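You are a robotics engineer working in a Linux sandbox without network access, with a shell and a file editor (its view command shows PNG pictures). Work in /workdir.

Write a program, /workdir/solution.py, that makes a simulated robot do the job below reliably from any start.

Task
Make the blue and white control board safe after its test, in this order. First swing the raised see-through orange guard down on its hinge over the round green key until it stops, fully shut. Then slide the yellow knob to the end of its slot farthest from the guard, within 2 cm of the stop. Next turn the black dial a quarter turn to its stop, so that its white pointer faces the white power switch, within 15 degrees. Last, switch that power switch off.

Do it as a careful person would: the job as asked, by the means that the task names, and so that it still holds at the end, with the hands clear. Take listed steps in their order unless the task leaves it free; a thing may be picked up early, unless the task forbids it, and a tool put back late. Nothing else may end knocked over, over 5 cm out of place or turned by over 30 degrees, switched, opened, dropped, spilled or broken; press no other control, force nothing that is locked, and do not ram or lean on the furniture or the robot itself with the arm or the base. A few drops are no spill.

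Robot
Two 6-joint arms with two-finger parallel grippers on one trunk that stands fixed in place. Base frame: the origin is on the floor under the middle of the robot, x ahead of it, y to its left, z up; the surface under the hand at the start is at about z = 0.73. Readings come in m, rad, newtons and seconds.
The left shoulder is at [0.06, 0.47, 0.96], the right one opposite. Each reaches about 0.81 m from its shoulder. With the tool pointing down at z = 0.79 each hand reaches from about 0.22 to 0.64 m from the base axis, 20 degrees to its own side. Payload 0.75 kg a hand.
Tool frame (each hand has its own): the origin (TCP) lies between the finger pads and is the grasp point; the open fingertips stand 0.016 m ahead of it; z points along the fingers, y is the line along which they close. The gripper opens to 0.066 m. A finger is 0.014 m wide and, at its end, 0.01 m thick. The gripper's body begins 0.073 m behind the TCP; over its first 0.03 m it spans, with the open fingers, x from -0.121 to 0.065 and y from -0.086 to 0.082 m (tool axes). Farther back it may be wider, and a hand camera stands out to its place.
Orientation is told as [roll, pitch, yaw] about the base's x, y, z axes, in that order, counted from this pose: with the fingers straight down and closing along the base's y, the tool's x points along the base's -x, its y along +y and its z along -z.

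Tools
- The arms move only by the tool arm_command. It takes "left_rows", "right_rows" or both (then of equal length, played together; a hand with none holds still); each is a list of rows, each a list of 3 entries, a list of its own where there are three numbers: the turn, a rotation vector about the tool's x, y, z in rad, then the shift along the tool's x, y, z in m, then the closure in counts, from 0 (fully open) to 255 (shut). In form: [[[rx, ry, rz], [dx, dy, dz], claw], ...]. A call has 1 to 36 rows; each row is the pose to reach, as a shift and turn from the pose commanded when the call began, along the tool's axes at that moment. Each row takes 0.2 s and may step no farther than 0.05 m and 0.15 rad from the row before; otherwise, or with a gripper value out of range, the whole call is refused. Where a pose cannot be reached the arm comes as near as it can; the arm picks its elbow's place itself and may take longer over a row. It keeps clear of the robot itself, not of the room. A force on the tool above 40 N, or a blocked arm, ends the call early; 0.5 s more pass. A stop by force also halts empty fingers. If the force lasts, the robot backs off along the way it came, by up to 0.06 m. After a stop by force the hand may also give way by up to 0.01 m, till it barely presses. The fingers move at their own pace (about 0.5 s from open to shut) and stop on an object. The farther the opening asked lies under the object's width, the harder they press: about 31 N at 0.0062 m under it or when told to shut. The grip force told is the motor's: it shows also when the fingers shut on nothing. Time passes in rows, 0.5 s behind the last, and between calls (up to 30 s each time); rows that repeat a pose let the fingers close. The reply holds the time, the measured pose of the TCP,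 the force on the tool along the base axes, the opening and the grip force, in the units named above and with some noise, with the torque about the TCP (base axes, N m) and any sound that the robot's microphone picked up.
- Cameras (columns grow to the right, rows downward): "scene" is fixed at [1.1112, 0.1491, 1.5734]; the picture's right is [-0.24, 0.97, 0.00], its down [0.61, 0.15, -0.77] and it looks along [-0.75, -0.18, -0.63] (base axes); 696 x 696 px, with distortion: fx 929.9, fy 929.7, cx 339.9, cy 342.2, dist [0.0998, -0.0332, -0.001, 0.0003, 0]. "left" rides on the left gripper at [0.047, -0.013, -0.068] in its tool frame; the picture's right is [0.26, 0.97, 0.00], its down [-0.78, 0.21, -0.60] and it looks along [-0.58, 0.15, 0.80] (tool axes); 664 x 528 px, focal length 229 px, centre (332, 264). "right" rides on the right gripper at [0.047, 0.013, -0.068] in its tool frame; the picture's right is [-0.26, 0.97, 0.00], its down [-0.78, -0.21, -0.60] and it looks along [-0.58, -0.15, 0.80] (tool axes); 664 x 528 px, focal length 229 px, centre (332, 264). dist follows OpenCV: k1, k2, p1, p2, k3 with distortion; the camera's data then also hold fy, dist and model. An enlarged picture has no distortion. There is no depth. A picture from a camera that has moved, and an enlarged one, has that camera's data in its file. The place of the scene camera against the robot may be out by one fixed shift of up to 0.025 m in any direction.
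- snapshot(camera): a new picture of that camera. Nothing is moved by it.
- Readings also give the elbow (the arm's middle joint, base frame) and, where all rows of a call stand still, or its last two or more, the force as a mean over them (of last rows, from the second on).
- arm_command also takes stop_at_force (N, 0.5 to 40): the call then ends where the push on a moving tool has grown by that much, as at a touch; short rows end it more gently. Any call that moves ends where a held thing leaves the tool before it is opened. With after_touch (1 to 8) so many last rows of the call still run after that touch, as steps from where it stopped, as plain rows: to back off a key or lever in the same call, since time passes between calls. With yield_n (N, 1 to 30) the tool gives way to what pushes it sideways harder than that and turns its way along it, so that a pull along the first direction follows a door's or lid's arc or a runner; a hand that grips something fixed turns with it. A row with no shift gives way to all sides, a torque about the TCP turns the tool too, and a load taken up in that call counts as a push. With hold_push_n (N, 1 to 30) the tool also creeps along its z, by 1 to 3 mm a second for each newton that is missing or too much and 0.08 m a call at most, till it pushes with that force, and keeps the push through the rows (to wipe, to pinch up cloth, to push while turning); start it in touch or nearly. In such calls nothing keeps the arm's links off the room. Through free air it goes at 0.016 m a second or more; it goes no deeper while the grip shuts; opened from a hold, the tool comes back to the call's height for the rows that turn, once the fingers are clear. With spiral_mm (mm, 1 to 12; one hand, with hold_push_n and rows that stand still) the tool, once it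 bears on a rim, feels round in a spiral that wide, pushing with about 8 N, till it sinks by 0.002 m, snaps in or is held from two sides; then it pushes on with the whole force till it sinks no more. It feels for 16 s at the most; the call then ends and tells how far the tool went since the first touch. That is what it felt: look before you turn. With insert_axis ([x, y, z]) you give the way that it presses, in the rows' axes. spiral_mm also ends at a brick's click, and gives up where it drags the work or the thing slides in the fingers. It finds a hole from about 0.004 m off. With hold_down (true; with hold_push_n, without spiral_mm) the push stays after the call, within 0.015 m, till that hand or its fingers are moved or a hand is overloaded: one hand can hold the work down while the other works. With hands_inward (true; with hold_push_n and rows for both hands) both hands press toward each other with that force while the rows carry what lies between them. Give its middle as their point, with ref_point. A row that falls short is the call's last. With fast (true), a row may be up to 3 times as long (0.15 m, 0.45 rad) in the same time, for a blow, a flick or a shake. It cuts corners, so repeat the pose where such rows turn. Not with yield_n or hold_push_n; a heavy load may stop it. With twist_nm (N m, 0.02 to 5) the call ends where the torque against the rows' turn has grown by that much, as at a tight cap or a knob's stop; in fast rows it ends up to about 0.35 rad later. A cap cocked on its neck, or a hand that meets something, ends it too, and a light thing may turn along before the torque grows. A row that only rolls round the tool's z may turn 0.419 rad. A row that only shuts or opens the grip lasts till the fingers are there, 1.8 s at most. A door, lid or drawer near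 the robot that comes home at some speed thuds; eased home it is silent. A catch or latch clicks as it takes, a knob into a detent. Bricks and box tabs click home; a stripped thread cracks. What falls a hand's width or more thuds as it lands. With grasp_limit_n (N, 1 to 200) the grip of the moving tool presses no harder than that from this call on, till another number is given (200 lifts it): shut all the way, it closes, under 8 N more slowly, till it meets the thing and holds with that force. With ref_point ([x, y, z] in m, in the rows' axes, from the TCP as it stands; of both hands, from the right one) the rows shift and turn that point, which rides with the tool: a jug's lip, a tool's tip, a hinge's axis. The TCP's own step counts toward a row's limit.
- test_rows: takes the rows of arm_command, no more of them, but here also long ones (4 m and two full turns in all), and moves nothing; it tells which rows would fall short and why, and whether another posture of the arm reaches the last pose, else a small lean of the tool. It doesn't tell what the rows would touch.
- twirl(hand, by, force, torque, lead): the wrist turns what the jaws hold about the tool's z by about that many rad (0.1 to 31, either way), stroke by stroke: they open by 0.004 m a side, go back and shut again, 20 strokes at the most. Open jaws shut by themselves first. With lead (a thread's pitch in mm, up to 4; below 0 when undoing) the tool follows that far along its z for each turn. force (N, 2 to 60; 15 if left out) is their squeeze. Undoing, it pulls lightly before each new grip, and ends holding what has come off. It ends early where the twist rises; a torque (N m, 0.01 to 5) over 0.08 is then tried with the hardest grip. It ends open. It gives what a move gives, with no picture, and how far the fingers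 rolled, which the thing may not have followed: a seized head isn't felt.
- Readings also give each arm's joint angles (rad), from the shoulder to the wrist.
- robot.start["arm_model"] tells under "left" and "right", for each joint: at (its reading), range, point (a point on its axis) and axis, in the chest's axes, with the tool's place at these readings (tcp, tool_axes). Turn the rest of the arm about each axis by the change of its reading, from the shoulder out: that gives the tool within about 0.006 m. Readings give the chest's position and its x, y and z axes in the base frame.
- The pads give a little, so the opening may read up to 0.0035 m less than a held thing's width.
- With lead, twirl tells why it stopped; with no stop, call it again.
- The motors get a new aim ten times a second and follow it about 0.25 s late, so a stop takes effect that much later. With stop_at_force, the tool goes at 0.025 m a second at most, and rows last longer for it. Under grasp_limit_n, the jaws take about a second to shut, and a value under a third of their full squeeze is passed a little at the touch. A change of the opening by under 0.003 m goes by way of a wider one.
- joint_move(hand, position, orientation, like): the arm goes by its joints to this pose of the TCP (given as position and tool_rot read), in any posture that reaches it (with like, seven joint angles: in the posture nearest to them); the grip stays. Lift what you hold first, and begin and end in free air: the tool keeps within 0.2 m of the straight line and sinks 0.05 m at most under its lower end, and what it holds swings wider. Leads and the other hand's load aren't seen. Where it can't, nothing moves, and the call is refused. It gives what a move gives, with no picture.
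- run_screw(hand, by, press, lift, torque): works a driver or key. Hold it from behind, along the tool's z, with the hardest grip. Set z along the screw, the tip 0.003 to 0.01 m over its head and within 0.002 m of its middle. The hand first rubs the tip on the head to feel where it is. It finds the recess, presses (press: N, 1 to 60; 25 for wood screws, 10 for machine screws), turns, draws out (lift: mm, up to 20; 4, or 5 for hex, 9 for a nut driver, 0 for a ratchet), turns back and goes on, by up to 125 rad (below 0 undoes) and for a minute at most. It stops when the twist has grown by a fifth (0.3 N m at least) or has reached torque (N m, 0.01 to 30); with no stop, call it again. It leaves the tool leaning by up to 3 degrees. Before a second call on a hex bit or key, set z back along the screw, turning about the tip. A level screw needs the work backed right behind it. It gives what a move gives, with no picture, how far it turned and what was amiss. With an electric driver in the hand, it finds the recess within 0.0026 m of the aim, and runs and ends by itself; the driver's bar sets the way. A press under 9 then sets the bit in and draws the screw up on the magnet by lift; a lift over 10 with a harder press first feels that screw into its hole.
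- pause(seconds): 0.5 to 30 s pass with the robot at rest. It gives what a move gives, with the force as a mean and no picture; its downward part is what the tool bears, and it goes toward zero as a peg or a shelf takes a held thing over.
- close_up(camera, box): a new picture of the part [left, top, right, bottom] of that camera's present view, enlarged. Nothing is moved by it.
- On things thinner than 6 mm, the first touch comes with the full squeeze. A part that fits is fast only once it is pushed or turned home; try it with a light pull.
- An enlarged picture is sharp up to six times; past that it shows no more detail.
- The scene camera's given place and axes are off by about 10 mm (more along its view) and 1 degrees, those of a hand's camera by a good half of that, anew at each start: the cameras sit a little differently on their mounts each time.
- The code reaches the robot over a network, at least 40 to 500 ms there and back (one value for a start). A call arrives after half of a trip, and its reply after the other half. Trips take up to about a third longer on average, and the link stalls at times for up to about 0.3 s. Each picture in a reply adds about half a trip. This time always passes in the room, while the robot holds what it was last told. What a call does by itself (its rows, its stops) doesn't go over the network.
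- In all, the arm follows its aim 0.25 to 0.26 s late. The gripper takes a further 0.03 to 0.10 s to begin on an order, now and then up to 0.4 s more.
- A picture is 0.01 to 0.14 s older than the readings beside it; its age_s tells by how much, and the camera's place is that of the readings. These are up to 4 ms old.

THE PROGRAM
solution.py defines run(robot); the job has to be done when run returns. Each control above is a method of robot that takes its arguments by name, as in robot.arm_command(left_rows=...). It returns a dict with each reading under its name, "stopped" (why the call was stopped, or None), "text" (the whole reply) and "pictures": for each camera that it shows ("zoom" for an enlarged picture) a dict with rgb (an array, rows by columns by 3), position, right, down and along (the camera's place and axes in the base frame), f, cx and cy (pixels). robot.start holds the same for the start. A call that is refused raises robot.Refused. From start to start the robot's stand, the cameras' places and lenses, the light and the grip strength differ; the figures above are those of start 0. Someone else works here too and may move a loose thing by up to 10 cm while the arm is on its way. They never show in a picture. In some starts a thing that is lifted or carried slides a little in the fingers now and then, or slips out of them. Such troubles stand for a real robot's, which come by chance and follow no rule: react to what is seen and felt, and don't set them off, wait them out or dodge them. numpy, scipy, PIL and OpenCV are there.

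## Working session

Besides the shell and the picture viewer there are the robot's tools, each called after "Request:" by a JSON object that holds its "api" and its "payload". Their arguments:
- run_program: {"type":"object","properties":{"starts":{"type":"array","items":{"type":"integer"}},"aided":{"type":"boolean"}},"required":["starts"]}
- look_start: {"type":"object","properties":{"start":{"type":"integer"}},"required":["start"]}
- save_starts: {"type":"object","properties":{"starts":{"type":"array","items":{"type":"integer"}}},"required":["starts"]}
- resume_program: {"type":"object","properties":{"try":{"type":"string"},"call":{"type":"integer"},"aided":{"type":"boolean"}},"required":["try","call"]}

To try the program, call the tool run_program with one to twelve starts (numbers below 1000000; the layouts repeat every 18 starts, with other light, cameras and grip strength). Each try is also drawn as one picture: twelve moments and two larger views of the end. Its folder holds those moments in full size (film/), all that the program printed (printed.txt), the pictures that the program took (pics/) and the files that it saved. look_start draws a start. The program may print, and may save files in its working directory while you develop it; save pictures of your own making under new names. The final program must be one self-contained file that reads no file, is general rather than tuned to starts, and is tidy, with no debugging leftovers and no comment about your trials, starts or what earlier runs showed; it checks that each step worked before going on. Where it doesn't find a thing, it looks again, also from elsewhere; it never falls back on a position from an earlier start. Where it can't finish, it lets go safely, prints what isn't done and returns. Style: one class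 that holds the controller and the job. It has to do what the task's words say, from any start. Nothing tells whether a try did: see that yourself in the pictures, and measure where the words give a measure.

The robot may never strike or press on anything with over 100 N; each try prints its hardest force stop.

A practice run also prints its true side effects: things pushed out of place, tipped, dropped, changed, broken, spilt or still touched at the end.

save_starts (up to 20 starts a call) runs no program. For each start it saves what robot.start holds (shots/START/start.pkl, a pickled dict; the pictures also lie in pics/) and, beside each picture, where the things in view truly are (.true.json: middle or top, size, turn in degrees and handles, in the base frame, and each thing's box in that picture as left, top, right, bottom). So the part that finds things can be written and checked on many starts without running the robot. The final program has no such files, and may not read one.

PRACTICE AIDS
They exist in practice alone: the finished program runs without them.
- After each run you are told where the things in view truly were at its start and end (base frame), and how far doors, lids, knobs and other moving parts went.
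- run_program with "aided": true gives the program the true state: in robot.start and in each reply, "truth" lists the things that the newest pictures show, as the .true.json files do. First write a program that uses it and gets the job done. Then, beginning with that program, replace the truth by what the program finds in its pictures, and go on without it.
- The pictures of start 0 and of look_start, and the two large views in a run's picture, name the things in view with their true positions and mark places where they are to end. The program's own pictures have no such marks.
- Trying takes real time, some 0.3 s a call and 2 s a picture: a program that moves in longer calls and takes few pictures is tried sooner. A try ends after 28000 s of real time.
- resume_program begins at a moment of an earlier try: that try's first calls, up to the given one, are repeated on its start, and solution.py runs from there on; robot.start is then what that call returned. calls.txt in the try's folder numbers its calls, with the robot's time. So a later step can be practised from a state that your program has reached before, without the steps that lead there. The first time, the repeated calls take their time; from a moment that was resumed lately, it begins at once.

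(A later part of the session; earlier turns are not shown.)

```bash
cd /workdir && cat core.py && cat dev.py && cat mk.sh
```

```text
"""Make the control board safe: shut the guard, slide the knob, turn the dial, switch off.

The board's pose is measured with the working hand's own camera before each touch, and
that camera is calibrated against the fingertips it sees. Poses are 4 x 4 matrices.

Board frame (metres): the origin is the middle of the white panel, z points up, x from
the slider's long side to the dial's, and y from the guard's end to the power switch's.
"""
from types import SimpleNamespace

import cv2
import numpy as np
from scipy.spatial.transform import Rotation

# The board's build.
PANEL_HEIGHT = 0.77
PANEL_HALF, RIM_WIDTH = (0.071, 0.101), 0.004
HINGE, GUARD_LID = np.array([-0.005, -0.060, 0.006]), 0.014
GUARD_BOXES = (((-0.046, -0.020, -0.005), (-0.003, 0.020, GUARD_LID)),
               ((-0.060, -0.011, 0.012), (-0.046, 0.011, GUARD_LID)))
SLOT_X, SLOT_HALF_WIDTH, SLOT_NEAR, SLOT_FAR = -0.0392, 0.003, 0.015, 0.085
KNOB_HALF, KNOB_TOP = (0.010, 0.006), 0.018
DIAL, DIAL_RADIUS, DIAL_TOP = np.array([0.030, 0.008, 0.0]), 0.016, 0.0187
DIAL_STOP = np.pi / 2
ROCKER_OFF_END = np.array([0.036, 0.089, 0.008])
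POWER_LAMP = np.array([0.058, 0.046, 0.003])

# The hand's build, in the tool frame: where the fingers touch, and the outline they show.
DOWN = np.diag([-1.0, 1.0, -1.0])
TIP, PAD_HALF_WIDTH, PAD_THICKNESS = np.array([0.0013, 0.0, 0.017]), 0.007, 0.008
FINGER_CORNERS = np.array([[0.0096, 0.0019, 0.0157], [0.0096, -0.0002, 0.0157], [0, -0.0002, 0.0157]])
FINGER_OUTER_EDGE, FINGER_INNER_EDGE = np.array([0.20, 0.43, -1.0]), np.array([-0.36, 0.10, -1.0])
OPEN, SHUT = 0, 255

# The arm. Friction leaves each joint this far (rad) from its aim after it has moved
# in its positive (first row) or negative (second row) sense; refined as the arm moves.
JOINT_LAG = np.array([[-0.003, -0.007, -0.010, -0.002, 0.008, -0.004],
                      [0.003, 0.034, 0.008, 0.002, 0.018, 0.003]])
RESTING_SAG = np.array([0, 0, 0, 0, 0.012, 0])
WRIST_LENGTH, WRIST_REACH, MAX_LEAN = 0.2, 0.562, np.radians(38)
MAX_ROWS, ROW_TIME, ROW_SHIFT, ROW_TURN = 36, 0.2, 0.045, 0.14
TRAVEL, APPROACH, WORK = 0.12, 0.05, 0.025

# The job.
SAFE_HEIGHT = 0.10
VIEWPOINTS = ((-0.015, 0.010, 0.15), (-0.005, 0.035, 0.16), (-0.020, -0.020, 0.17))
GOOD_SUPPORT = 130
GUARD_TOLERANCE, KNOB_TOLERANCE, DIAL_TOLERANCE = np.radians(3.5), 0.006, np.radians(7)
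MAX_ATTEMPTS, MAX_SETBACKS = 4, 10


class BoardJob:
    """Controls the two arms and does the job."""

    class Setback(Exception):
        """An attempt cannot go on as planned."""

    class BoardLost(Setback):
        """The board is not where it was thought to be."""

    def __init__(self, robot):
        self.robot = robot
        self.readings = dict(robot.start)
        self.arms = [self.make_arm(side) for side in ("right", "left")]
        self.arm = None
        self.board = None
        self.viewpoint = 0

    # ------------------------------------------------------------------ geometry

    @staticmethod
    def pose(rotation, position):
        matrix = np.eye(4)
        matrix[:3, :3], matrix[:3, 3] = rotation, position
        return matrix

    @staticmethod
    def turn(vector):
        return Rotation.from_rotvec(vector).as_matrix()

    @staticmethod
    def turn_vector(rotation):
        return Rotation.from_matrix(rotation).as_rotvec()

    @staticmethod
    def apply(pose, points):
        return np.asarray(points) @ pose[:3, :3].T + pose[:3, 3]

    def difference(self, start, end):
        """Shift and turn from one pose to another, in the axes they are given in."""
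        return np.r_[end[:3, 3] - start[:3, 3], self.turn_vector(end[:3, :3] @ start[:3, :3].T)]

    def displaced(self, pose, step):
        return self.pose(self.turn(step[3:]) @ pose[:3, :3], pose[:3, 3] + step[:3])

    def line(self, start, end, shift, angle):
        """Poses after start up to end, at most the given shift and angle apart."""
        step = self.difference(start, end)
        count = int(max(np.linalg.norm(step[:3]) / shift, np.linalg.norm(step[3:]) / angle)) + 1
        return [self.displaced(start, step * k / count) for k in range(1, count + 1)]

    # ------------------------------------------------------------------ arm model

    def make_arm(self, side):
        model = self.readings["arm_model"][side]
        chest = self.pose(np.array(self.readings["chest axes"]).T, self.readings["chest position"])
        used = [k for k, axis in enumerate(model["axis"]) if np.linalg.norm(axis) > 0.5]
        axes = np.array(model["axis"])[used] @ chest[:3, :3].T
        tool_axes = Rotation.from_matrix(chest[:3, :3] @ np.array(model["tool_axes"]).T)
        arm = SimpleNamespace(
            side=side, used=used, home_angles=np.array(model["at"])[used],
            axes=axes / np.linalg.norm(axes, axis=1, keepdims=True),
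            points=self.apply(chest, np.array(model["point"])[used]),
            home=self.pose(tool_axes.as_matrix(), self.apply(chest, model["tcp"])),
            lag=JOINT_LAG.copy(), claw=OPEN, twist=np.eye(3), calibrated=False, parked=False)
        arm.stated_mount = np.linalg.inv(self.read_pose(arm)) @ self.stated_pose(
            self.readings["pictures"][side])
        arm.mount = arm.stated_mount
        arm.aim = self.forward(arm, self.read_angles(arm) - RESTING_SAG)[0]
        arm.aim[:3, 3] = self.read_pose(arm)[:3, 3]
        return arm

    def read_pose(self, arm):
        rotation = Rotation.from_euler("xyz", self.readings[arm.side + "_tool_rot"]).as_matrix()
        return self.pose(rotation @ DOWN, self.readings[arm.side + "_position"])

    def read_angles(self, arm):
        angles = np.array(self.readings[arm.side + "_joint angles"])[arm.used]
        return self.inverse(arm, self.read_pose(arm), angles)

    def gap(self, arm):
        return self.readings[arm.side + "_finger_gap"]

    def forward(self, arm, angles):
        """The tool's pose and its Jacobian at these joint angles."""
        chain, axes, points = np.eye(4), [], []
        for axis, point, change in zip(arm.axes, arm.points, angles - arm.home_angles):
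            axes.append(chain[:3, :3] @ axis)
            points.append(self.apply(chain, point))
            rotation = self.turn(axis * change)
            chain = chain @ self.pose(rotation, point - rotation @ point)
        tool = chain @ arm.home
        return tool, np.c_[np.cross(axes, tool[:3, 3] - np.array(points)), axes].T

    def inverse(self, arm, goal, angles):
        for _ in range(40):
            tool, jacobian = self.forward(arm, angles)
            error = self.difference(tool, goal)
            if np.abs(error).max() < 2e-5:
                return angles
            step = np.linalg.solve(jacobian.T @ jacobian + 1e-6 * np.eye(6), jacobian.T @ error)
            angles = angles + step / max(1.0, np.abs(step).max() / 0.3)
        raise self.Setback(f"a pose is out of the {arm.side} arm's reach")

    # ------------------------------------------------------------------ motion

    def follow(self, arm, goals, speed, claw=None, free=True, **options):
        """Run through poses (as the arm reads them), aiming ahead of the joints' friction.

        After a move through free air, what is left of the error refines the friction model.
        """
        arm.claw, arm.parked = arm.claw if claw is None else claw, False
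        path = [self.read_pose(arm)]
        for goal in goals:
            path += self.line(path[-1], goal, speed * ROW_TIME, min(0.11, 2.5 * speed))
        angles = first = self.read_angles(arm)
        lag = angles - self.inverse(arm, arm.aim, angles)
        run, aims = np.zeros(6), [arm.aim]
        for pose in path[1:]:
            step = self.inverse(arm, pose, angles) - angles
            angles = angles + step
            run = np.where(run * step < 0, step, run + step)
            full_lag = np.where(run > 0, arm.lag[0], arm.lag[1])
            lag = lag + (full_lag - lag) * np.clip(np.abs(run) / 0.002 - 0.5, 0, 1)
            aims += self.line(aims[-1], self.forward(arm, angles - lag)[0], ROW_SHIFT, ROW_TURN)
        self.send(arm, aims[1:] + aims[-1:], **options)
        if free:
            reached = self.read_angles(arm)
            slid = (np.abs(run) > 0.003) & (np.abs(reached - first) > 0.002)
            along = np.array([run > 0, run < 0])
            arm.lag += slid * (reached - angles) * np.where(along, 0.7, 0.3)

    def send(self, arm, aims, **options):
        """Command these poses, one a row."""
        for begin in range(0, len(aims), MAX_ROWS):
            part = aims[begin:begin + MAX_ROWS]
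            steps = [np.linalg.inv(arm.aim) @ aim for aim in part]
            rows = [[self.turn_vector(step[:3, :3]).tolist(), step[:3, 3].tolist(), int(arm.claw)]
                    for step in steps]
            reply = self.robot.arm_command(**{arm.side + "_rows": rows}, **options)
            self.readings.update(reply)
            arm.aim = part[-1]
            if reply["stopped"]:
                arm.aim = self.forward(arm, self.read_angles(arm) - arm.lag.mean(axis=0))[0]
                raise self.Setback(f"the {arm.side} arm stopped: {reply['stopped']}")

    def grip(self, arm, claw, **options):
        arm.claw = claw
        self.send(arm, [arm.aim] * 3, **options)

    def goal(self, arm, point, rotation):
        """The pose to read when the fingertips are at a point and turn on the board."""
        rotation = self.board[:3, :3] @ rotation
        return self.pose(arm.twist @ rotation, self.apply(self.board, point) - rotation @ TIP)

    def tool_on_board(self, arm, read):
        """The tool's true pose in the board frame when it reads so."""
        return np.linalg.inv(self.board) @ self.pose(arm.twist.T @ read[:3, :3], read[:3, 3])

    def tip(self, arm):
        return self.apply(self.tool_on_board(arm, self.read_pose(arm)), TIP)

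    def move(self, arm, points, rotation, speed, **options):
        self.follow(arm, [self.goal(arm, point, rotation) for point in points], speed, **options)

    def rise(self, arm):
        """Lift the hand straight up until it is clear of everything on the board."""
        pose = self.read_pose(arm)
        panel = PANEL_HEIGHT if self.board is None else self.board[2, 3]
        missing = panel + SAFE_HEIGHT - self.apply(pose, TIP)[2]
        if missing > 0.01:
            self.follow(arm, [self.displaced(pose, np.r_[0, 0, missing, 0, 0, 0])], 0.08, free=False)

    def park(self, arm):
        if not arm.parked:
            self.rise(arm)
            shoulder = arm.points[1]
            place = shoulder + [0.22, -0.17 * np.sign(shoulder[1]), 0.06]
            self.follow(arm, [self.pose(DOWN, place)], 0.18, claw=OPEN, free=False)
            arm.parked = True

    def stretch(self, arm, point, rotation):
        """How far the wrist is from the shoulder with the fingertips at a board point."""
        wrist = np.asarray(point) - rotation @ (TIP + [0, 0, WRIST_LENGTH])
        return np.linalg.norm(self.apply(self.board, wrist) - arm.points[1])

    def leans(self, arm, point):
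        """Rotations that tip a hand over a board point ever farther toward its shoulder."""
        outward = self.outward(arm, point)
        axis = np.array([np.sin(outward), -np.cos(outward), 0])
        return [self.turn(axis * lean) for lean in np.linspace(0, MAX_LEAN, 39)]

    def outward(self, arm, point):
        """The direction from the shoulder to a board point, as an angle on the board."""
        way = point - self.apply(np.linalg.inv(self.board), arm.points[1])
        return np.arctan2(way[1], way[0])

    def upright(self):
        """The hand straight down and square to the board, the way round that suits the wrist."""
        return self.turn([0, 0, np.pi * (self.board[0, 0] < 0)]) @ DOWN

    def rotation_for(self, arm, points):
        """The most upright hand that reaches all these board points with ease."""
        for lean in self.leans(arm, np.mean(points, axis=0)):
            rotation = lean @ self.upright()
            if all(self.stretch(arm, point, rotation) <= WRIST_REACH for point in points):
                break
        return rotation

    def choose_arm(self, points):
        """Take the arm that reaches the points best, and get the other out of its way."""
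        def effort(arm):
            stretch = max(self.stretch(arm, point, DOWN) for point in points)
            return max(stretch, WRIST_REACH) + 0.01 * (arm is not self.arm)

        self.arm = min(self.arms, key=effort)
        for other in self.arms:
            if other is not self.arm:
                self.park(other)
        return self.arm

    # ------------------------------------------------------------------ pictures

    def stated_pose(self, picture):
        axes = np.array([picture["right"], picture["down"], picture["along"]]).T
        return self.pose(Rotation.from_matrix(axes).as_matrix(), picture["position"])

    @staticmethod
    def project(picture, camera, points):
        """Pixel indices (column, row) of points, given in the same frame as the camera."""
        local = (np.asarray(points) - camera[:3, 3]) @ camera[:3, :3]
        flat = np.clip(local[..., :2] / np.maximum(local[..., 2:], 1e-3), -20, 20)
        if picture.get("dist") is not None:
            k1, k2 = picture["dist"][:2]
            radius2 = np.minimum((flat ** 2).sum(-1, keepdims=True), 1.0)
            flat = flat * (1 + k1 * radius2 + k2 * radius2 ** 2)
        focal = [picture["f"], picture.get("fy", picture["f"])]
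        return flat * focal + [picture["cx"] - 0.5, picture["cy"] - 0.5]

    @staticmethod
    def colours(picture, pixels):
        """Colours at a grid of pixels; not a number outside the picture."""
        if "smooth" not in picture:
            picture["smooth"] = cv2.GaussianBlur(picture["rgb"].astype(np.float32), (0, 0), 0.6) + 2
        return cv2.remap(picture["smooth"], pixels.astype(np.float32), None, cv2.INTER_LINEAR,
                         borderValue=(np.nan,) * 3)

    def edge_normals(self, picture, camera, points, tangents):
        """Pixels of edge points, and the direction to the left of the edge in the picture."""
        pixels = self.project(picture, camera, points)
        along = self.project(picture, camera, points + 1e-3 * tangents) - pixels
        along /= np.linalg.norm(along, axis=1, keepdims=True) + 1e-12
        return pixels, np.c_[along[:, 1], -along[:, 0]]

    def find_edges(self, picture, pixels, normals, span, blue):
        """The best step from bright to dark (or to blue) along each normal, within span pixels."""
        offsets = np.arange(-np.ceil(span) - 2, np.ceil(span) + 2.1, 0.5)
        strip = self.colours(picture, pixels[:, None] + offsets[:, None] * normals[:, None])
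        bright, dark = strip[:, :-8], strip[:, 8:]
        bluer = dark[..., 2] / dark[..., 0] > 1.2 * bright[..., 2] / bright[..., 0]
        fitting = np.where(blue[:, None], bluer & (dark[..., 2] > 0.28 * bright[..., 2])
                           & (dark[..., 0] < 0.8 * bright[..., 0]),
< truncated lines 314-504 >
...lose and (not fit or fit[1] < GOOD_SUPPORT):
            fit = self.best_fit([fit, self.search_board(picture, self.board @ camera)])
        if not fit:
            raise self.BoardLost("the board is not where it was")
        tool = fit[0] @ np.linalg.inv(arm.mount)
        seen = self.level(read @ np.linalg.inv(tool))
        if np.linalg.norm(self.difference(self.board, seen)[3:]) > np.radians(8):
            self.board = seen
        self.board[:3, 3] = read[:3, 3] - self.board[:3, :3] @ tool[:3, 3]
        arm.twist = read[:3, :3] @ (self.board @ tool)[:3, :3].T
        return np.linalg.norm(self.difference(thought, tool)[:3])

    # ------------------------------------------------------------------ reading the controls

    @staticmethod
    def box_corners(low, high):
        return np.array([[x, y, z] for x in (low[0], high[0]) for y in (low[1], high[1])
                         for z in (low[2], high[2])])

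    def on_guard(self, angle, points):
        return HINGE + np.asarray(points) @ self.turn([0, angle, 0]).T

    def best_setting(self, picture, camera, mask, settings, shape):
        """The setting at which a part's boxes cover its colour best; None if it is not seen."""
        scores = []
        for setting in settings:
            cover = np.zeros(mask.shape, np.uint8)
            for corners in shape(setting):
                hull = cv2.convexHull(np.int32(16 * self.project(picture, camera, corners)))
                cv2.fillConvexPoly(cover, hull, 1, shift=4)
            inside = mask[cover > 0]
            scores.append(((inside - 0.5).sum(), inside.sum() / max(inside.size, 1), setting))
        _, share, setting = max(scores)
        return setting if share > 0.6 else None

    def read_controls(self, picture, camera):
        """The guard's angle, the knob's place, the pointer's direction and the power lamp."""
        x, y = np.meshgrid(*(np.linspace(-half, half, 30) for half in PANEL_HALF))
        panel = self.colours(picture, self.project(picture, camera, np.stack([x, y, 0 * x], -1)))
        white = np.nanmedian(panel, axis=(0, 1))
        red, green, blue = np.moveaxis(picture["smooth"] / white, -1, 0)

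        guard = self.best_setting(
            picture, camera, red > 1.2 * green, np.radians(np.arange(-3, 111)),
            lambda angle: [self.on_guard(angle, self.box_corners(*box)) for box in GUARD_BOXES])
        knob_box = self.box_corners((-KNOB_HALF[0], -KNOB_HALF[1], 0.001), (*KNOB_HALF, KNOB_TOP))
        knob = self.best_setting(
            picture, camera, (green > 1.6 * blue) & (red > 0.9 * green),
            np.arange(SLOT_NEAR - 0.003, SLOT_FAR + 0.0035, 0.001),
            lambda place: [knob_box + [SLOT_X, place, 0]])

        angles = np.radians(np.arange(-180, 180))
        rays = np.c_[np.cos(angles), np.sin(angles), 0 * angles]
        face = DIAL + [0, 0, DIAL_TOP] + np.linspace(0.006, 0.013, 8)[:, None, None] * rays
        shine = (self.colours(picture, self.project(picture, camera, face)) / white).mean(axis=(0, 2))
        pointer = np.maximum(shine - (shine.max() + np.median(shine)) / 2, 0)
        dial = np.arctan2(pointer @ rays[:, 1], pointer @ rays[:, 0])
        if not shine.max() > np.median(shine) + 0.15:
            dial = None

        spot = POWER_LAMP + np.array([0.001, 0.003])[:, None, None] * rays[::30]
        lamp = np.median(self.colours(picture, self.project(picture, camera, spot)) / white, (0, 1))
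        amber = lamp[0] > 0.2 and lamp[0] > 1.5 * lamp[2]
        power = True if lamp[1] > 0.8 else False if amber else None
        return SimpleNamespace(guard=guard, knob=knob, dial=dial, power=power, lamp=lamp)

    def survey(self):
        """Look at the whole board from above and read its controls."""
        arm = self.arm or self.choose_arm([HINGE])
        viewpoint = VIEWPOINTS[self.viewpoint % len(VIEWPOINTS)]
        self.rise(arm)
        for _ in range(3):
            for lean in self.leans(arm, np.zeros(3)):
                point, rotation = lean @ self.upright() @ DOWN @ viewpoint, lean @ self.upright()
                if self.stretch(arm, point, rotation) <= WRIST_REACH:
                    break
            self.move(arm, [point], rotation, TRAVEL, claw=OPEN)
            if self.look(arm) < 0.015:
                break
        camera = self.tool_on_board(arm, self.read_pose(arm)) @ arm.mount
        wide = self.robot.start["pictures"][arm.side]
        half = np.array(PANEL_HALF) + 2 * RIM_WIDTH
        pixels = self.project(wide, camera, self.box_corners((*-half, 0), (*half, 0.02)))
        size = wide["rgb"].shape[1::-1]
        box = np.clip([pixels.min(axis=0), pixels.max(axis=0)], 0, size).astype(int).ravel()
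        picture = self.robot.close_up(camera=arm.side, box=box.tolist())["pictures"]["zoom"]
        fit = self.fit_board(picture, camera, 0.004)
        if not fit:
            raise self.BoardLost("the board does not show in the enlarged picture")
        return self.read_controls(picture, fit[0])

    # ------------------------------------------------------------------ the job

    def approach(self, arm, point, rotation, claw):
        """Bring the fingertips down to a point, checking against the board on the way."""
        above = point + rotation[:, 2] * (SAFE_HEIGHT - point[2]) / rotation[2, 2]
        self.rise(arm)
        for _ in range(3):
            self.move(arm, [above], rotation, TRAVEL, claw=OPEN)
            if self.look(arm) < 0.012 and np.linalg.norm(self.tip(arm) - above) < 0.008:
                break
        else:
            raise self.Setback("the hand does not settle above the board")
        self.move(arm, [point], rotation, APPROACH, claw=claw)
        if self.look(arm, close=True) > 0.006:
            raise self.Setback("the board has moved")
        for _ in range(4):
            if np.linalg.norm(self.tip(arm) - point) < 0.002:
                break
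            self.move(arm, [point], rotation, WORK)
        if np.linalg.norm(self.tip(arm) - point) > 0.005:
            raise self.Setback("the hand does not come to rest where it should")

    def shut_guard(self, state, attempt):
        """Push the lid round its hinge with the shut fingertips, and ease it home."""
        def touch(angle, clearance=0.0):
            radius = np.interp(angle, (0.3, 1.4), (0.042, 0.050))
            return self.on_guard(angle, [-radius, 0, GUARD_LID + clearance]) + [PAD_HALF_WIDTH, 0, 0]

        angles = np.r_[np.arange(state.guard, 0.3, -0.09), np.arange(0.3, -0.09 - 0.04 * attempt, -0.025)]
        arc = [touch(angle) for angle in angles if angle < state.guard + 0.1]
        start = touch(max(state.guard, 0.2), 0.016)
        arm = self.choose_arm([start] + arc)
        rotation = self.rotation_for(arm, [start] + arc)
        overhang = 0.016 * max(rotation[0, 2], 0)
        self.approach(arm, start + [overhang, 0, 0], rotation, SHUT)
        self.move(arm, arc, rotation, WORK, free=False)

    def slide_knob(self, state, attempt):
        """Push the knob along its slot with the side of the shut fingers."""
        height, behind = 0.008, KNOB_HALF[1] + PAD_THICKNESS
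        start = np.array([SLOT_X, state.knob - behind - 0.009, height])
        end = np.array([SLOT_X, SLOT_FAR - behind + 0.002 + 0.003 * attempt, height])
        arm = self.choose_arm([start, end])
        rotation = self.rotation_for(arm, [start, end])
        overhang = np.array([0, (KNOB_TOP - height) * min(rotation[1, 2], 0), 0])
        self.approach(arm, start + overhang + [0, 0, 0.026], rotation, SHUT)
        self.move(arm, [start + overhang], rotation, WORK)
        self.move(arm, [end + overhang], rotation, WORK, free=False)
        self.move(arm, [self.tip(arm) + [0, -0.008, 0.004]], rotation, WORK, free=False)

    def turn_dial(self, state, attempt):
        """Pinch the dial and turn it about its own axis to the stop."""
        point = DIAL + [0, 0, 0.008]
        sweep = DIAL_STOP - state.dial + np.radians(2 + 2 * attempt)
        arm = self.choose_arm([point])
        headings = self.outward(arm, point) + sweep * np.linspace(-0.5, 0.5, 2 + int(abs(sweep) / 0.07))
        for lean in np.linspace(0, MAX_LEAN, 39):
            turns = [self.turn([0, 0, heading]) @ self.turn([0, -lean, 0]) @ DOWN
                     for heading in headings]
            if self.stretch(arm, point, turns[0]) <= WRIST_REACH:
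                break
        self.approach(arm, point - 0.028 * turns[0][:, 2], turns[0], OPEN)
        self.move(arm, [point], turns[0], WORK)
        self.grip(arm, SHUT, grasp_limit_n=15 + 6 * attempt)
        if abs(self.gap(arm) - 2 * DIAL_RADIUS) > 0.006:
            raise self.Setback("the fingers do not hold the dial")
        self.follow(arm, [self.goal(arm, point, turn) for turn in turns], APPROACH, free=False)
        self.grip(arm, OPEN)

    def switch_off(self, _state, attempt):
        """Press the rocker's raised end, marked O, with the shut fingertips."""
        arm = self.choose_arm([ROCKER_OFF_END])
        rotation = self.rotation_for(arm, [ROCKER_OFF_END])
        self.approach(arm, ROCKER_OFF_END + [0, 0, 0.024], rotation, SHUT)
        pressed = ROCKER_OFF_END - [0, 0, 0.008 + 0.004 * attempt]
        self.move(arm, [pressed], rotation, WORK, free=False)

    def let_go(self):
        """Release whatever a hand holds and lift it clear."""
        for arm in self.arms:
            try:
                if arm.claw == SHUT and self.gap(arm) > 0.005:
                    self.grip(arm, OPEN)
                self.rise(arm)
            except (self.Setback, self.robot.Refused) as trouble:
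                print(f"Could not lift the {arm.side} hand: {trouble}")

    def work(self, steps):
        """Do the first step that the board shows undone, until none is; returns those left."""
        left, setbacks = steps, 0
        while setbacks < MAX_SETBACKS:
            try:
                if self.board is None:
                    self.find_board()
                state = self.survey()
                left = [step for step in steps if getattr(state, step.control) is None
                        or not step.done(getattr(state, step.control))]
                if not left or left[0].attempts >= MAX_ATTEMPTS:
                    break
                step = left[0]
                if getattr(state, step.control) is None:
                    raise self.Setback(f"the {step.control} cannot be read from here")
                self.viewpoint += step.attempts > 0
                step.act(state, step.attempts)
                step.attempts += 1
            except (self.Setback, self.robot.Refused) as trouble:
                print(f"Starting over from a new look: {trouble}")
                setbacks += 1
                self.viewpoint += 1
                self.let_go()
                if isinstance(trouble, self.BoardLost):
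                    self.board = None
        return left

    def run(self):
        steps = [SimpleNamespace(name=name, control=control, done=done, act=act, attempts=0)
                 for name, control, done, act in (
            ("shut the guard", "guard", lambda angle: angle < GUARD_TOLERANCE, self.shut_guard),
            ("slide the knob", "knob", lambda place: place > SLOT_FAR - KNOB_TOLERANCE, self.slide_knob),
            ("turn the dial", "dial", lambda angle: abs(angle - DIAL_STOP) < DIAL_TOLERANCE, self.turn_dial),
            ("switch the power off", "power", lambda lit: not lit, self.switch_off))]
        left = self.work(steps)
        for arm in self.arms:
            try:
                self.park(arm)
            except (self.Setback, self.robot.Refused) as trouble:
                print(f"Could not park the {arm.side} hand: {trouble}")
        if left:
            print("Not done: " + ", ".join(step.name for step in left))
        else:
            print("Done: guard shut, knob at its far stop, dial at its stop, power off.")


def run(robot):
    BoardJob(robot).run()


# ---- development wrapper
import pickle
_run = run
def run(robot):
    np.set_printoptions(linewidth=200, suppress=True, precision=1)
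    log = []; reads = []; T = {}
    def truth(r):
        t = r.get('truth')
        if t:
            for x in (t if isinstance(t, list) else t['things']): T[x['name'].replace('trial board ', '').replace('test key ', '')] = x
    class Proxy:
        start = robot.start; Refused = robot.Refused
        def __getattr__(s, n):
            def f(**k):
                r = getattr(robot, n)(**k); log.append((n, k, r)); truth(r)
                extra = [l for l in r['text'].split('\n') if not l.startswith(('left', 'right', 'time_s', 'chest', 'taken'))]
                if extra and n == 'arm_command': print('   TEXT', len(log), extra)
                return r
            return f
    truth(robot.start)
    J = BoardJob(Proxy())
    def wrap(name, after):
        f = getattr(J, name)
        def g(*a, **k):
            r = f(*a, **k); after(r, *a, **k); return r
        setattr(J, name, g)
    def fol(r, arm, goals, speed, **k):
        if VERBOSE and J.board is not None: print(len(log), '%.0fs' % J.readings['time_s'], arm.side[0], 'tip', J.tip(arm) * 1000, 'err', J.difference(goals[-1], J.read_pose(arm))[:3] * 1000, 'F', np.array(J.readings[arm.side + '_force']), 'el %.2f' % J.read_angles(arm)[2], 'gap %.1f' % (1000 * J.readings[arm.side + '_finger_gap']))
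    wrap('follow', fol)
    fits = []; offs = []
    wrap('best_fit', lambda r, *a: fits.append(r and int(r[1])))
    def lk(r, arm, close=False):
        offs.append('%s%.1f/%s' % ('c' if close else '', r * 1000, fits[-1]))
        if VERBOSE: print(len(log), '  look off', offs[-1])
    wrap('look', lk)
    def rc(r, pic, cam):
        reads.append((pic, cam, {k: v.get('now') for k, v in T.items()}, dict(vars(r))))
        f = lambda v, s: None if v is None else round(float(v * s), 1)
        print(len(log), 'STATE', f(r.guard, 57.3), f(r.knob, 1000), f(r.dial, 57.3), r.power, {k: np.round(np.float64(v), 2).tolist() for k, v in vars(r).items() if k not in ('guard', 'knob', 'dial', 'power') and v is not None}, 'true', [T[k].get('now') for k in ('guard', 'slider', 'dial', 'power switch') if k in T])
    wrap('read_controls', rc)
    try: J.run()
    finally:
        for p, *_ in reads: p.pop('smooth', None)
        for n, k, r in log:
            for p in r.get('pictures', {}).values(): p.pop('smooth', None)
        pickle.dump((robot.start, log, reads), open('log.pkl', 'wb'))
        print('looks', *offs, 'maxF %.0f' % max(np.linalg.norm(r[h + '_force']) for n, k, r in log if n == 'arm_command' for h in ('left', 'right')))
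        if VERBOSE: print('lag', [(a.lag * 1000).round().astype(int).tolist() for a in J.arms] if VERBOSE else '')
#!/bin/bash
# mk.sh 1: verbose dev build, 0: quiet dev build, final: the clean program
if [ "$1" = final ]; then cp core.py solution.py; else cat core.py dev.py > solution.py; echo "VERBOSE = $1" >> solution.py; fi
python3 -m py_compile solution.py
```

```bash
cd /workdir && cat runs/010_start0/printed.txt | head -120; ls runs/010_start0 runs/010_start0/film
```

```text
2 3s l tip [-161.3  344.3  224.7] err [0.3 0.5 7.8] F [ 9.2 -9.7  2. ] el 1.97 gap 65.7
3 6s r tip [-26.3  -1.4 147.1] err [-1.1  0.5 -1.9] F [-14.7 -18.8  -3.4] el 0.99 gap 66.0
4   look off 35.6/217
5 8s r tip [-23.1   0.8 149.1] err [ 0.8  0.2 -0.1] F [2.2 4.3 6.6] el 0.99 gap 66.0
6   look off 0.8/237
7 STATE 103.0 15.0 0.0 True {'lamp': [1.65, 1.57, 1.02]} true [105.0, 0.07, 90.0, 9.0]
8 11s r tip [ 41.1 -60.6  97.6] err [-0.8 -0.  -2.4] F [-15.1 -12.3  -1.1] el 0.94 gap 66.0
9   look off 1.1/136
10 13s r tip [ 40.5 -62.4  45.6] err [-2.1 -2.3 -2.4] F [4.4 4.6 5.5] el 1.02 gap 0.0
11   look off c0.7/96
12 14s r tip [ 42.3 -61.   46.2] err [-0.4 -1.  -1.8] F [-18.3 -15.8   0.5] el 1.01 gap 0.0
13 15s r tip [ 43.9 -58.9  49.5] err [1.2 1.1 1.5] F [-21.  -18.   -0.6] el 0.99 gap 0.0
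14 16s r tip [ 41.5 -59.7  44.8] err [-1.1  0.3 -3.2] F [23.2 19.1 -3.3] el 1.01 gap 0.0
15 17s r tip [ 41.5 -59.4  46.8] err [-1.1  0.6 -1.2] F [-1.6 -1.  -7.8] el 1.01 gap 0.0
   TEXT 16 ['heard: thud']
17 26s r tip [-38.6 -58.8  20.8] err [2.2 1.1 4. ] F [ 9.4  7.1 11.3] el 1.43 gap 0.0
18 28s r tip [-38.  -56.9 101.4] err [0.6 1.8 1.4] F [ 0.7 -0.6 -8.9] el 1.35 gap 0.0
19 30s r tip [-23.3   1.7 150.4] err [0.8 1.1 1.3] F [-17.4 -20.   -4.8] el 0.97 gap 66.2
20   look off 0.4/237
21 STATE 0.0 15.0 -0.2 True {'lamp': [1.58, 1.52, 1.01]} true [-0.0, 0.07, 90.0, 9.0]
22 32s r tip [-46.1 -16.  103. ] err [0.3 1.1 3. ] F [16.7 16.5 -0.3] el 1.39 gap 66.2
23   look off 1.2/199
24 35s r tip [-38.6  -6.   37.6] err [0.4 1.8 3.5] F [-4.5 -3.9  3.5] el 1.40 gap 0.0
25   look off c5.0/138
26 36s r tip [-40.5 -10.3  31.4] err [-1.3 -2.2 -2.6] F [-12.2 -16.6   2.2] el 1.38 gap 0.0
27 37s r tip [-39.8  -8.8  31.8] err [-0.6 -0.8 -2.2] F [-13.4 -14.8   0.7] el 1.38 gap 0.0
28 38s r tip [-38.7  -7.5  34.4] err [0.5 0.5 0.4] F [ -9.1 -11.1  -1.7] el 1.37 gap 0.0
29 40s r tip [-41.4  -9.5   5.9] err [-2.1 -1.4 -2. ] F [3.1 4.2 4.9] el 1.39 gap 0.0
30 44s r tip [-37.8  70.1   6.1] err [ 1.3 -2.8 -1.9] F [-17.3 -25.1   3.4] el 0.93 gap 0.0
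31 46s r tip [-39.5  61.2   5.3] err [-1.5 -0.8 -4.7] F [17.5 25.3 -6.1] el 0.99 gap 0.0
32 48s r tip [-37.4  60.8  95.9] err [ 2.1 -0.4 -4.1] F [-2.  -2.9 -9.2] el 0.87 gap 0.0
33 49s r tip [-24.8  -1.4 149.7] err [ 0.9 -0.1  0.8] F [17.9 20.5  1.2] el 1.00 gap 66.0
34   look off 3.4/237
35 STATE 0.0 85.0 -0.2 True {'lamp': [1.62, 1.52, 1.0]} true [-0.0, 0.0, 90.0, 9.0]
36 52s r tip [ 4.4  7.8 98.9] err [-0.9 -0.7 -1.1] F [3.1 3.7 6.5] el 1.03 gap 66.0
37   look off 2.6/182
38 54s r tip [22.3  7.7 33.1] err [-0.4 -0.5 -2. ] F [-16.2 -17.9   2.4] el 1.04 gap 66.0
39   look off c1.4/106
40 55s r tip [23.8  9.3 34. ] err [ 1.1  1.1 -1. ] F [ 6.3  7.5 -2.1] el 1.03 gap 66.0
41 58s r tip [29.2  8.4  6.8] err [-0.8  0.4 -1.2] F [-16.  -17.9   4.2] el 1.02 gap 66.0
   TEXT 43 ['heard: click']
43 66s r tip [29.8  5.9  4.2] err [-0.2 -2.  -3.8] F [-20.5 -15.   -0.3] el 1.01 gap 31.5
45 69s r tip [33.1  5.4 96.8] err [ 2.3 -0.5 -3.3] F [-2.6 -2.6 -8.8] el 0.89 gap 65.5
46 73s r tip [-24.3  -0.4 147.6] err [ 1.4  1.  -1.3] F [-1.8 -2.  -7.9] el 1.02 gap 65.5
47   look off 3.9/237
48 STATE 1.0 85.0 88.5 True {'lamp': [1.58, 1.52, 1.0]} true [-0.0, 0.0, -0.0, 9.0]
49 77s r tip [-173.3 -237.2  244.1] err [2.5 0.3 9. ] F [11.4  9.8  4.3] el 1.97 gap 65.5
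50 80s l tip [ 22.  102.  102.5] err [ 0.7 -1.6  2.5] F [-17.7  19.   -2.2] el 1.02 gap 65.7
51   look off 7.8/135
52 84s l tip [34.8 88.9 31.8] err [-1.1 -0.  -0.2] F [-16.5  18.    2.4] el 0.92 gap 0.3
53   look off c1.2/91
   TEXT 54 ['heard: click']
54 86s l tip [36.8 88.5  7.4] err [ 0.6 -0.5  7.4] F [ 0.8  0.4 13.1] el 0.94 gap 0.3
55 88s l tip [36.8 88.4 96.3] err [ 0.1 -0.1 -3.7] F [-0.7  0.2 -8.8] el 0.83 gap 0.3
56 90s l tip [-45.3  47.5 133.2] err [-1.4 -0.7 -3.1] F [ 16.6 -24.3   1. ] el 1.01 gap 65.9
57   look off 2.9/230
58 STATE 0.0 85.0 86.9 False {'lamp': [0.59, 0.4, 0.14]} true [-0.0, 0.0, 0.0, -9.0]
59 94s l tip [-184.9  369.4  246.1] err [ 0.8 -0.1 10.6] F [ 9.6 -8.7  1.9] el 1.97 gap 65.9
Done: guard shut, knob at its far stop, dial at its stop, power off.
looks 35.6/217 0.8/237 1.1/136 c0.7/96 0.4/237 1.2/199 c5.0/138 3.4/237 2.6/182 c1.4/106 3.9/237 7.8/135 c1.2/91 2.9/230 maxF 31
lag [[[-3, -3, -2, 0, 11, -3], [3, 39, 8, 4, 12, 4]], [[0, -6, -6, -1, 12, -2], [4, 35, 4, 5, 12, 4]]]
runs/010_start0:
calls.txt
film
film.png
log.pkl
pics
printed.txt
solution.py

runs/010_start0/film:
00_0s.png
01_0s.png
02_13s.png
03_26s.png
04_32s.png
05_44s.png
06_50s.png
07_66s.png
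08_73s.png
09_80s.png
10_94s.png
11_94s.png
```

```bash
cd /workdir && sed -n 305,515p core.py
```

```text
    def find_edges(self, picture, pixels, normals, span, blue):
        """The best step from bright to dark (or to blue) along each normal, within span pixels."""
        offsets = np.arange(-np.ceil(span) - 2, np.ceil(span) + 2.1, 0.5)
        strip = self.colours(picture, pixels[:, None] + offsets[:, None] * normals[:, None])
        bright, dark = strip[:, :-8], strip[:, 8:]
        bluer = dark[..., 2] / dark[..., 0] > 1.2 * bright[..., 2] / bright[..., 0]
        fitting = np.where(blue[:, None], bluer & (dark[..., 2] > 0.28 * bright[..., 2])
                           & (dark[..., 0] < 0.8 * bright[..., 0]),
                           dark[..., 1] < 0.55 * bright[..., 1])
        fall = np.nan_to_num(strip[:, 3:-5, 0] - strip[:, 5:-3, 0])
        score = (fall * fitting / (1 + (offsets[4:-4] / span) ** 2))[:, 1:-1]
        rows, best = np.arange(len(pixels)), score.argmax(axis=1) + 1
        before, peak, after = fall[rows, best - 1], fall[rows, best], fall[rows, best + 1]
        nudge = 0.25 * (after - before) / np.maximum(2 * peak - before - after, 1e-3)
        offset = offsets[best + 4] + np.clip(nudge, -0.5, 0.5)
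        return pixels + offset[:, None] * normals, score.max(axis=1) > 4

    def fit_edges(self, picture, camera, outline, spans, spread):
        """Adjust a camera pose until an outline lies on the picture's edges.

        outline gives points, tangents (dark side to the left) and which edges are blue.
        spread holds how far (m, rad) the pose may be expected to move. Returns the pose,
        the points that fit and the pose's covariance.
        """
        prior, first = np.repeat(spread, 3) ** -2.0, camera
        for span in spans:
            points, tangents, blue = outline(camera)
            pixels, normals = self.edge_normals(picture, camera, points, tangents)
            edges, found = self.find_edges(picture, pixels, normals, span, blue)

            def misses(pose):
                return ((self.project(picture, pose, points) - edges) * normals).sum(axis=1)

            for tolerance in (span / 2, span / 4, span / 6):
                miss = misses(camera)
                slopes = np.array([misses(self.displaced(camera, step)) - miss
                                   for step in 1e-6 * np.eye(6)]).T / 1e-6
                weights = found / (tolerance ** 2 + miss ** 2)
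                normal = slopes.T @ (slopes * weights[:, None]) + np.diag(prior)
                pull = slopes.T @ (weights * miss) + prior * self.difference(first, camera)
                camera = self.displaced(camera, -np.linalg.solve(normal, pull))
        return camera, found & (np.abs(misses(camera)) < 0.4 * span), np.linalg.inv(normal)

    @staticmethod
    def segments(ends, count):
        """Evenly spread points, with their tangents, on straight segments."""
        shares = np.linspace(0.06, 0.94, count)[:, None]
        ends = [(np.array(start), np.array(end)) for start, end in ends]
        points = [start + shares * (end - start) for start, end in ends]
        tangents = [np.tile((end - start) / np.linalg.norm(end - start), (count, 1))
                    for start, end in ends]
        return np.vstack(points), np.vstack(tangents)

    # ------------------------------------------------------------------ finding the board

    def rim_outline(self, _camera):
        """The edge between the white panel and its blue rim."""
        x, y = PANEL_HALF
        corners = [(x, y, 0), (x, -y, 0), (-x, -y, 0), (-x, y, 0)]
        points, tangents = self.segments(zip(corners, corners[1:] + corners[:1]), 45)
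        return points, tangents, np.ones(len(points), bool)

    def board_outline(self, camera):
        """The rim, the slot's sides and the dial's silhouette."""
        rim = self.rim_outline(camera)
        low, high = SLOT_X - SLOT_HALF_WIDTH, SLOT_X + SLOT_HALF_WIDTH
        slot = self.segments([((high, SLOT_NEAR, 0), (high, SLOT_FAR, 0)),
                              ((low, SLOT_FAR, 0), (low, SLOT_NEAR, 0))], 15)
        angles = np.linspace(0, 2 * np.pi, 36, endpoint=False)
        outward = np.c_[np.cos(angles), np.sin(angles), 0 * angles]
        dial = DIAL + DIAL_RADIUS * outward
        dial[:, 2] = np.where(((camera[:3, 3] - dial) * outward).sum(axis=1) > 0, 0.001, DIAL_TOP)
        points = np.vstack([rim[0], slot[0], dial])
        tangents = np.vstack([rim[1], slot[1], np.cross([0, 0, 1], outward)])
        return points, tangents, np.arange(len(points)) < len(rim[0])

    def fit_board(self, picture, camera, doubt):
        """Refine the camera's pose over the board, thought to be right within doubt (m).

        Returns the pose and the number of outline points that support it, or None.
        """
        scale = picture["f"] / np.linalg.norm(camera[:3, 3])
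        spans = np.geomspace(np.clip(doubt * scale, 4, 60), 4, 4)
        spread = (1.5 * doubt, min(4 * doubt, 0.08))
        camera = self.fit_edges(picture, camera, self.rim_outline, spans, spread)[0]
        camera, fits, covariance = self.fit_edges(picture, camera, self.board_outline, (6, 4, 2.5), spread)
        blue = self.board_outline(camera)[2]
        sides = np.sort(fits[blue].reshape(4, -1).sum(axis=1))
        lever = np.c_[np.eye(3), np.cross(np.eye(3), -camera[:3, 3]).T]
        error = np.sqrt(np.trace(lever @ covariance @ lever.T))
        if sides[-2] < 10 or sides.sum() < 50 or fits[~blue].sum() < 14 or error > 0.004:
            return None
        return camera, fits.sum()

    def board_guesses(self, picture, camera):
        """Level board poses whose rim best matches the blue in a top view of the picture."""
        cell, size = 0.003, 300
        steps = (np.arange(2 * size) - size + 0.5) * cell / 2
        grid = np.stack(np.meshgrid(steps, steps, [0.0], indexing="ij"), -1)[:, :, 0]
        middle = np.array([0.42, 0.0, PANEL_HEIGHT])
        top_view = self.colours(picture, self.project(picture, camera, middle + grid))
        if np.isnan(top_view).all():
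            return []
        red, _, blue = np.moveaxis(top_view / np.nanpercentile(top_view, 90, axis=(0, 1)), -1, 0)
        bluish = cv2.dilate(np.float32((blue > 1.2 * red) & (blue > 0.25)), np.ones((3, 3)))
        bluish = cv2.GaussianBlur(cv2.resize(bluish, (size, size), interpolation=cv2.INTER_AREA),
                                  (0, 0), 1)
        half = np.round((np.array(PANEL_HALF) + RIM_WIDTH / 2) / cell).astype(int)
        rim = np.pad(np.zeros(2 * half - 1), 1, constant_values=1)
        inside = np.pad(np.ones(2 * half - 5), 3)
        pattern = np.float32(rim / rim.sum() - 2 * inside / inside.sum())
        matches = []
        for degrees in range(-90, 90, 4):
            warp = cv2.getRotationMatrix2D((size / 2, size / 2), -degrees, 1)
            scores = cv2.matchTemplate(cv2.warpAffine(bluish, warp, (size, size)), pattern, cv2.TM_CCORR)
            _, score, _, (column, row) = cv2.minMaxLoc(scores)
            place = grid[2 * (row + half[0]), 2 * (column + half[1])]
            angle = np.radians(degrees)
            matches.append((score, angle, middle + self.turn([0, 0, angle]) @ place))
        return [self.pose(self.turn([0, 0, angle + flip]), place)
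                for _, angle, place in sorted(matches, key=lambda match: -match[0])[:5]
                for flip in (0, np.pi)]

    def search_board(self, picture, camera):
        """The camera's pose over the board, found without knowing where the board is."""
        fit = self.best_fit([self.fit_board(picture, np.linalg.inv(guess) @ camera, 0.018)
                             for guess in self.board_guesses(picture, camera)])
        return fit if fit and fit[1] >= GOOD_SUPPORT else None

    @staticmethod
    def best_fit(fits):
        return max(filter(None, fits), key=lambda fit: fit[1], default=None)

    def level(self, board):
        return self.pose(self.turn([0, 0, np.arctan2(board[1, 0], board[0, 0])]), board[:3, 3])

    def finger_outline(self, gap):
        """The edges of both fingers next to their tips."""
        outer, near, far = FINGER_CORNERS + [0, gap / 2, 0]
        finger = [(outer + 0.022 * FINGER_OUTER_EDGE, outer), (near, far),
                  (far, far + 0.022 * FINGER_INNER_EDGE)]
        mirrored = [(end * [1, -1, 1], start * [1, -1, 1]) for start, end in finger]
        points, tangents = self.segments(finger + mirrored, 12)
        return points, tangents, np.zeros(len(points), bool)

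    def calibrate(self, arm, picture):
        """Find where the hand's camera truly sits from the outline of its open fingers."""
        outline = self.finger_outline(self.gap(arm))
        normals = self.edge_normals(picture, arm.stated_mount, *outline[:2])[1]
        steps = np.arange(-0.021, 0.0211, 0.0015)
        shifts = np.stack(np.meshgrid(steps, steps, steps), -1).reshape(-1, 3)
        pixels = self.project(picture, arm.stated_mount, outline[0] - shifts[:, None])
        outside, inside = (np.clip(self.colours(picture, pixels + side * normals)[..., 2], 40, 100)
                           for side in (-2.5, 2.5))
        shift = shifts[np.nan_to_num(outside - inside).sum(axis=1).argmax()]
        mount, fits, _ = self.fit_edges(picture, self.displaced(arm.stated_mount, np.r_[shift, 0, 0, 0]),
                                        lambda camera: outline, (6, 4, 3, 2.5), (0.005, 0.005))
        if fits.reshape(2, -1).mean(axis=1).min() < 0.6:
            raise self.Setback(f"the {arm.side} camera does not show the fingers clearly")
        arm.mount, arm.calibrated = mount, True

    def find_board(self):
        """Find the board with the fixed camera, or else by looking around with the hands."""
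        for _ in range(2):
            picture = self.robot.snapshot(camera="scene")["pictures"]["scene"]
            if self.adopt_board(picture, self.stated_pose(picture)):
                return
            for arm in self.arms:
                self.park(arm)
        for ahead, aside in ((0.34, 0.10), (0.42, 0.16), (0.27, 0.06), (0.40, 0.30)):
            for arm in self.arms:
                place = [ahead, aside * np.sign(arm.points[1, 1]), PANEL_HEIGHT + 0.22]
                self.follow(arm, [self.pose(DOWN, place)], TRAVEL, claw=OPEN, free=False)
                picture = self.robot.snapshot(camera=arm.side)["pictures"][arm.side]
                if self.adopt_board(picture, self.read_pose(arm) @ arm.mount):
                    return
                self.park(arm)
        raise self.Setback("the board is nowhere to be seen")

    def adopt_board(self, picture, camera):
        fit = self.search_board(picture, camera)
        if fit:
            self.board = self.level(camera @ np.linalg.inv(fit[0]))
        return bool(fit)

    def look(self, arm, close=False):
        """Measure the hand against the board with its camera; tells how far off it was thought.

        From close by too little of the board shows to search for it, so it is only confirmed.
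        """
        picture = self.robot.snapshot(camera=arm.side)["pictures"][arm.side]
        if not arm.calibrated:
            self.calibrate(arm, picture)
        read = self.read_pose(arm)
        thought = self.tool_on_board(arm, read)
        camera = thought @ arm.mount
        doubts = (0.004,) if close else (0.008, 0.02, 0.045)
        fit = self.best_fit([self.fit_board(picture, camera, doubt) for doubt in doubts])
        if not close and (not fit or fit[1] < GOOD_SUPPORT):
            fit = self.best_fit([fit, self.search_board(picture, self.board @ camera)])
        if not fit:
            raise self.BoardLost("the board is not where it was")
        tool = fit[0] @ np.linalg.inv(arm.mount)
        seen = self.level(read @ np.linalg.inv(tool))
        if np.linalg.norm(self.difference(self.board, seen)[3:]) > np.radians(8):
            self.board = seen
        self.board[:3, 3] = read[:3, 3] - self.board[:3, :3] @ tool[:3, 3]
        arm.twist = read[:3, :3] @ (self.board @ tool)[:3, :3].T
        return np.linalg.norm(self.difference(thought, tool)[:3])

    # ------------------------------------------------------------------ reading the controls
```

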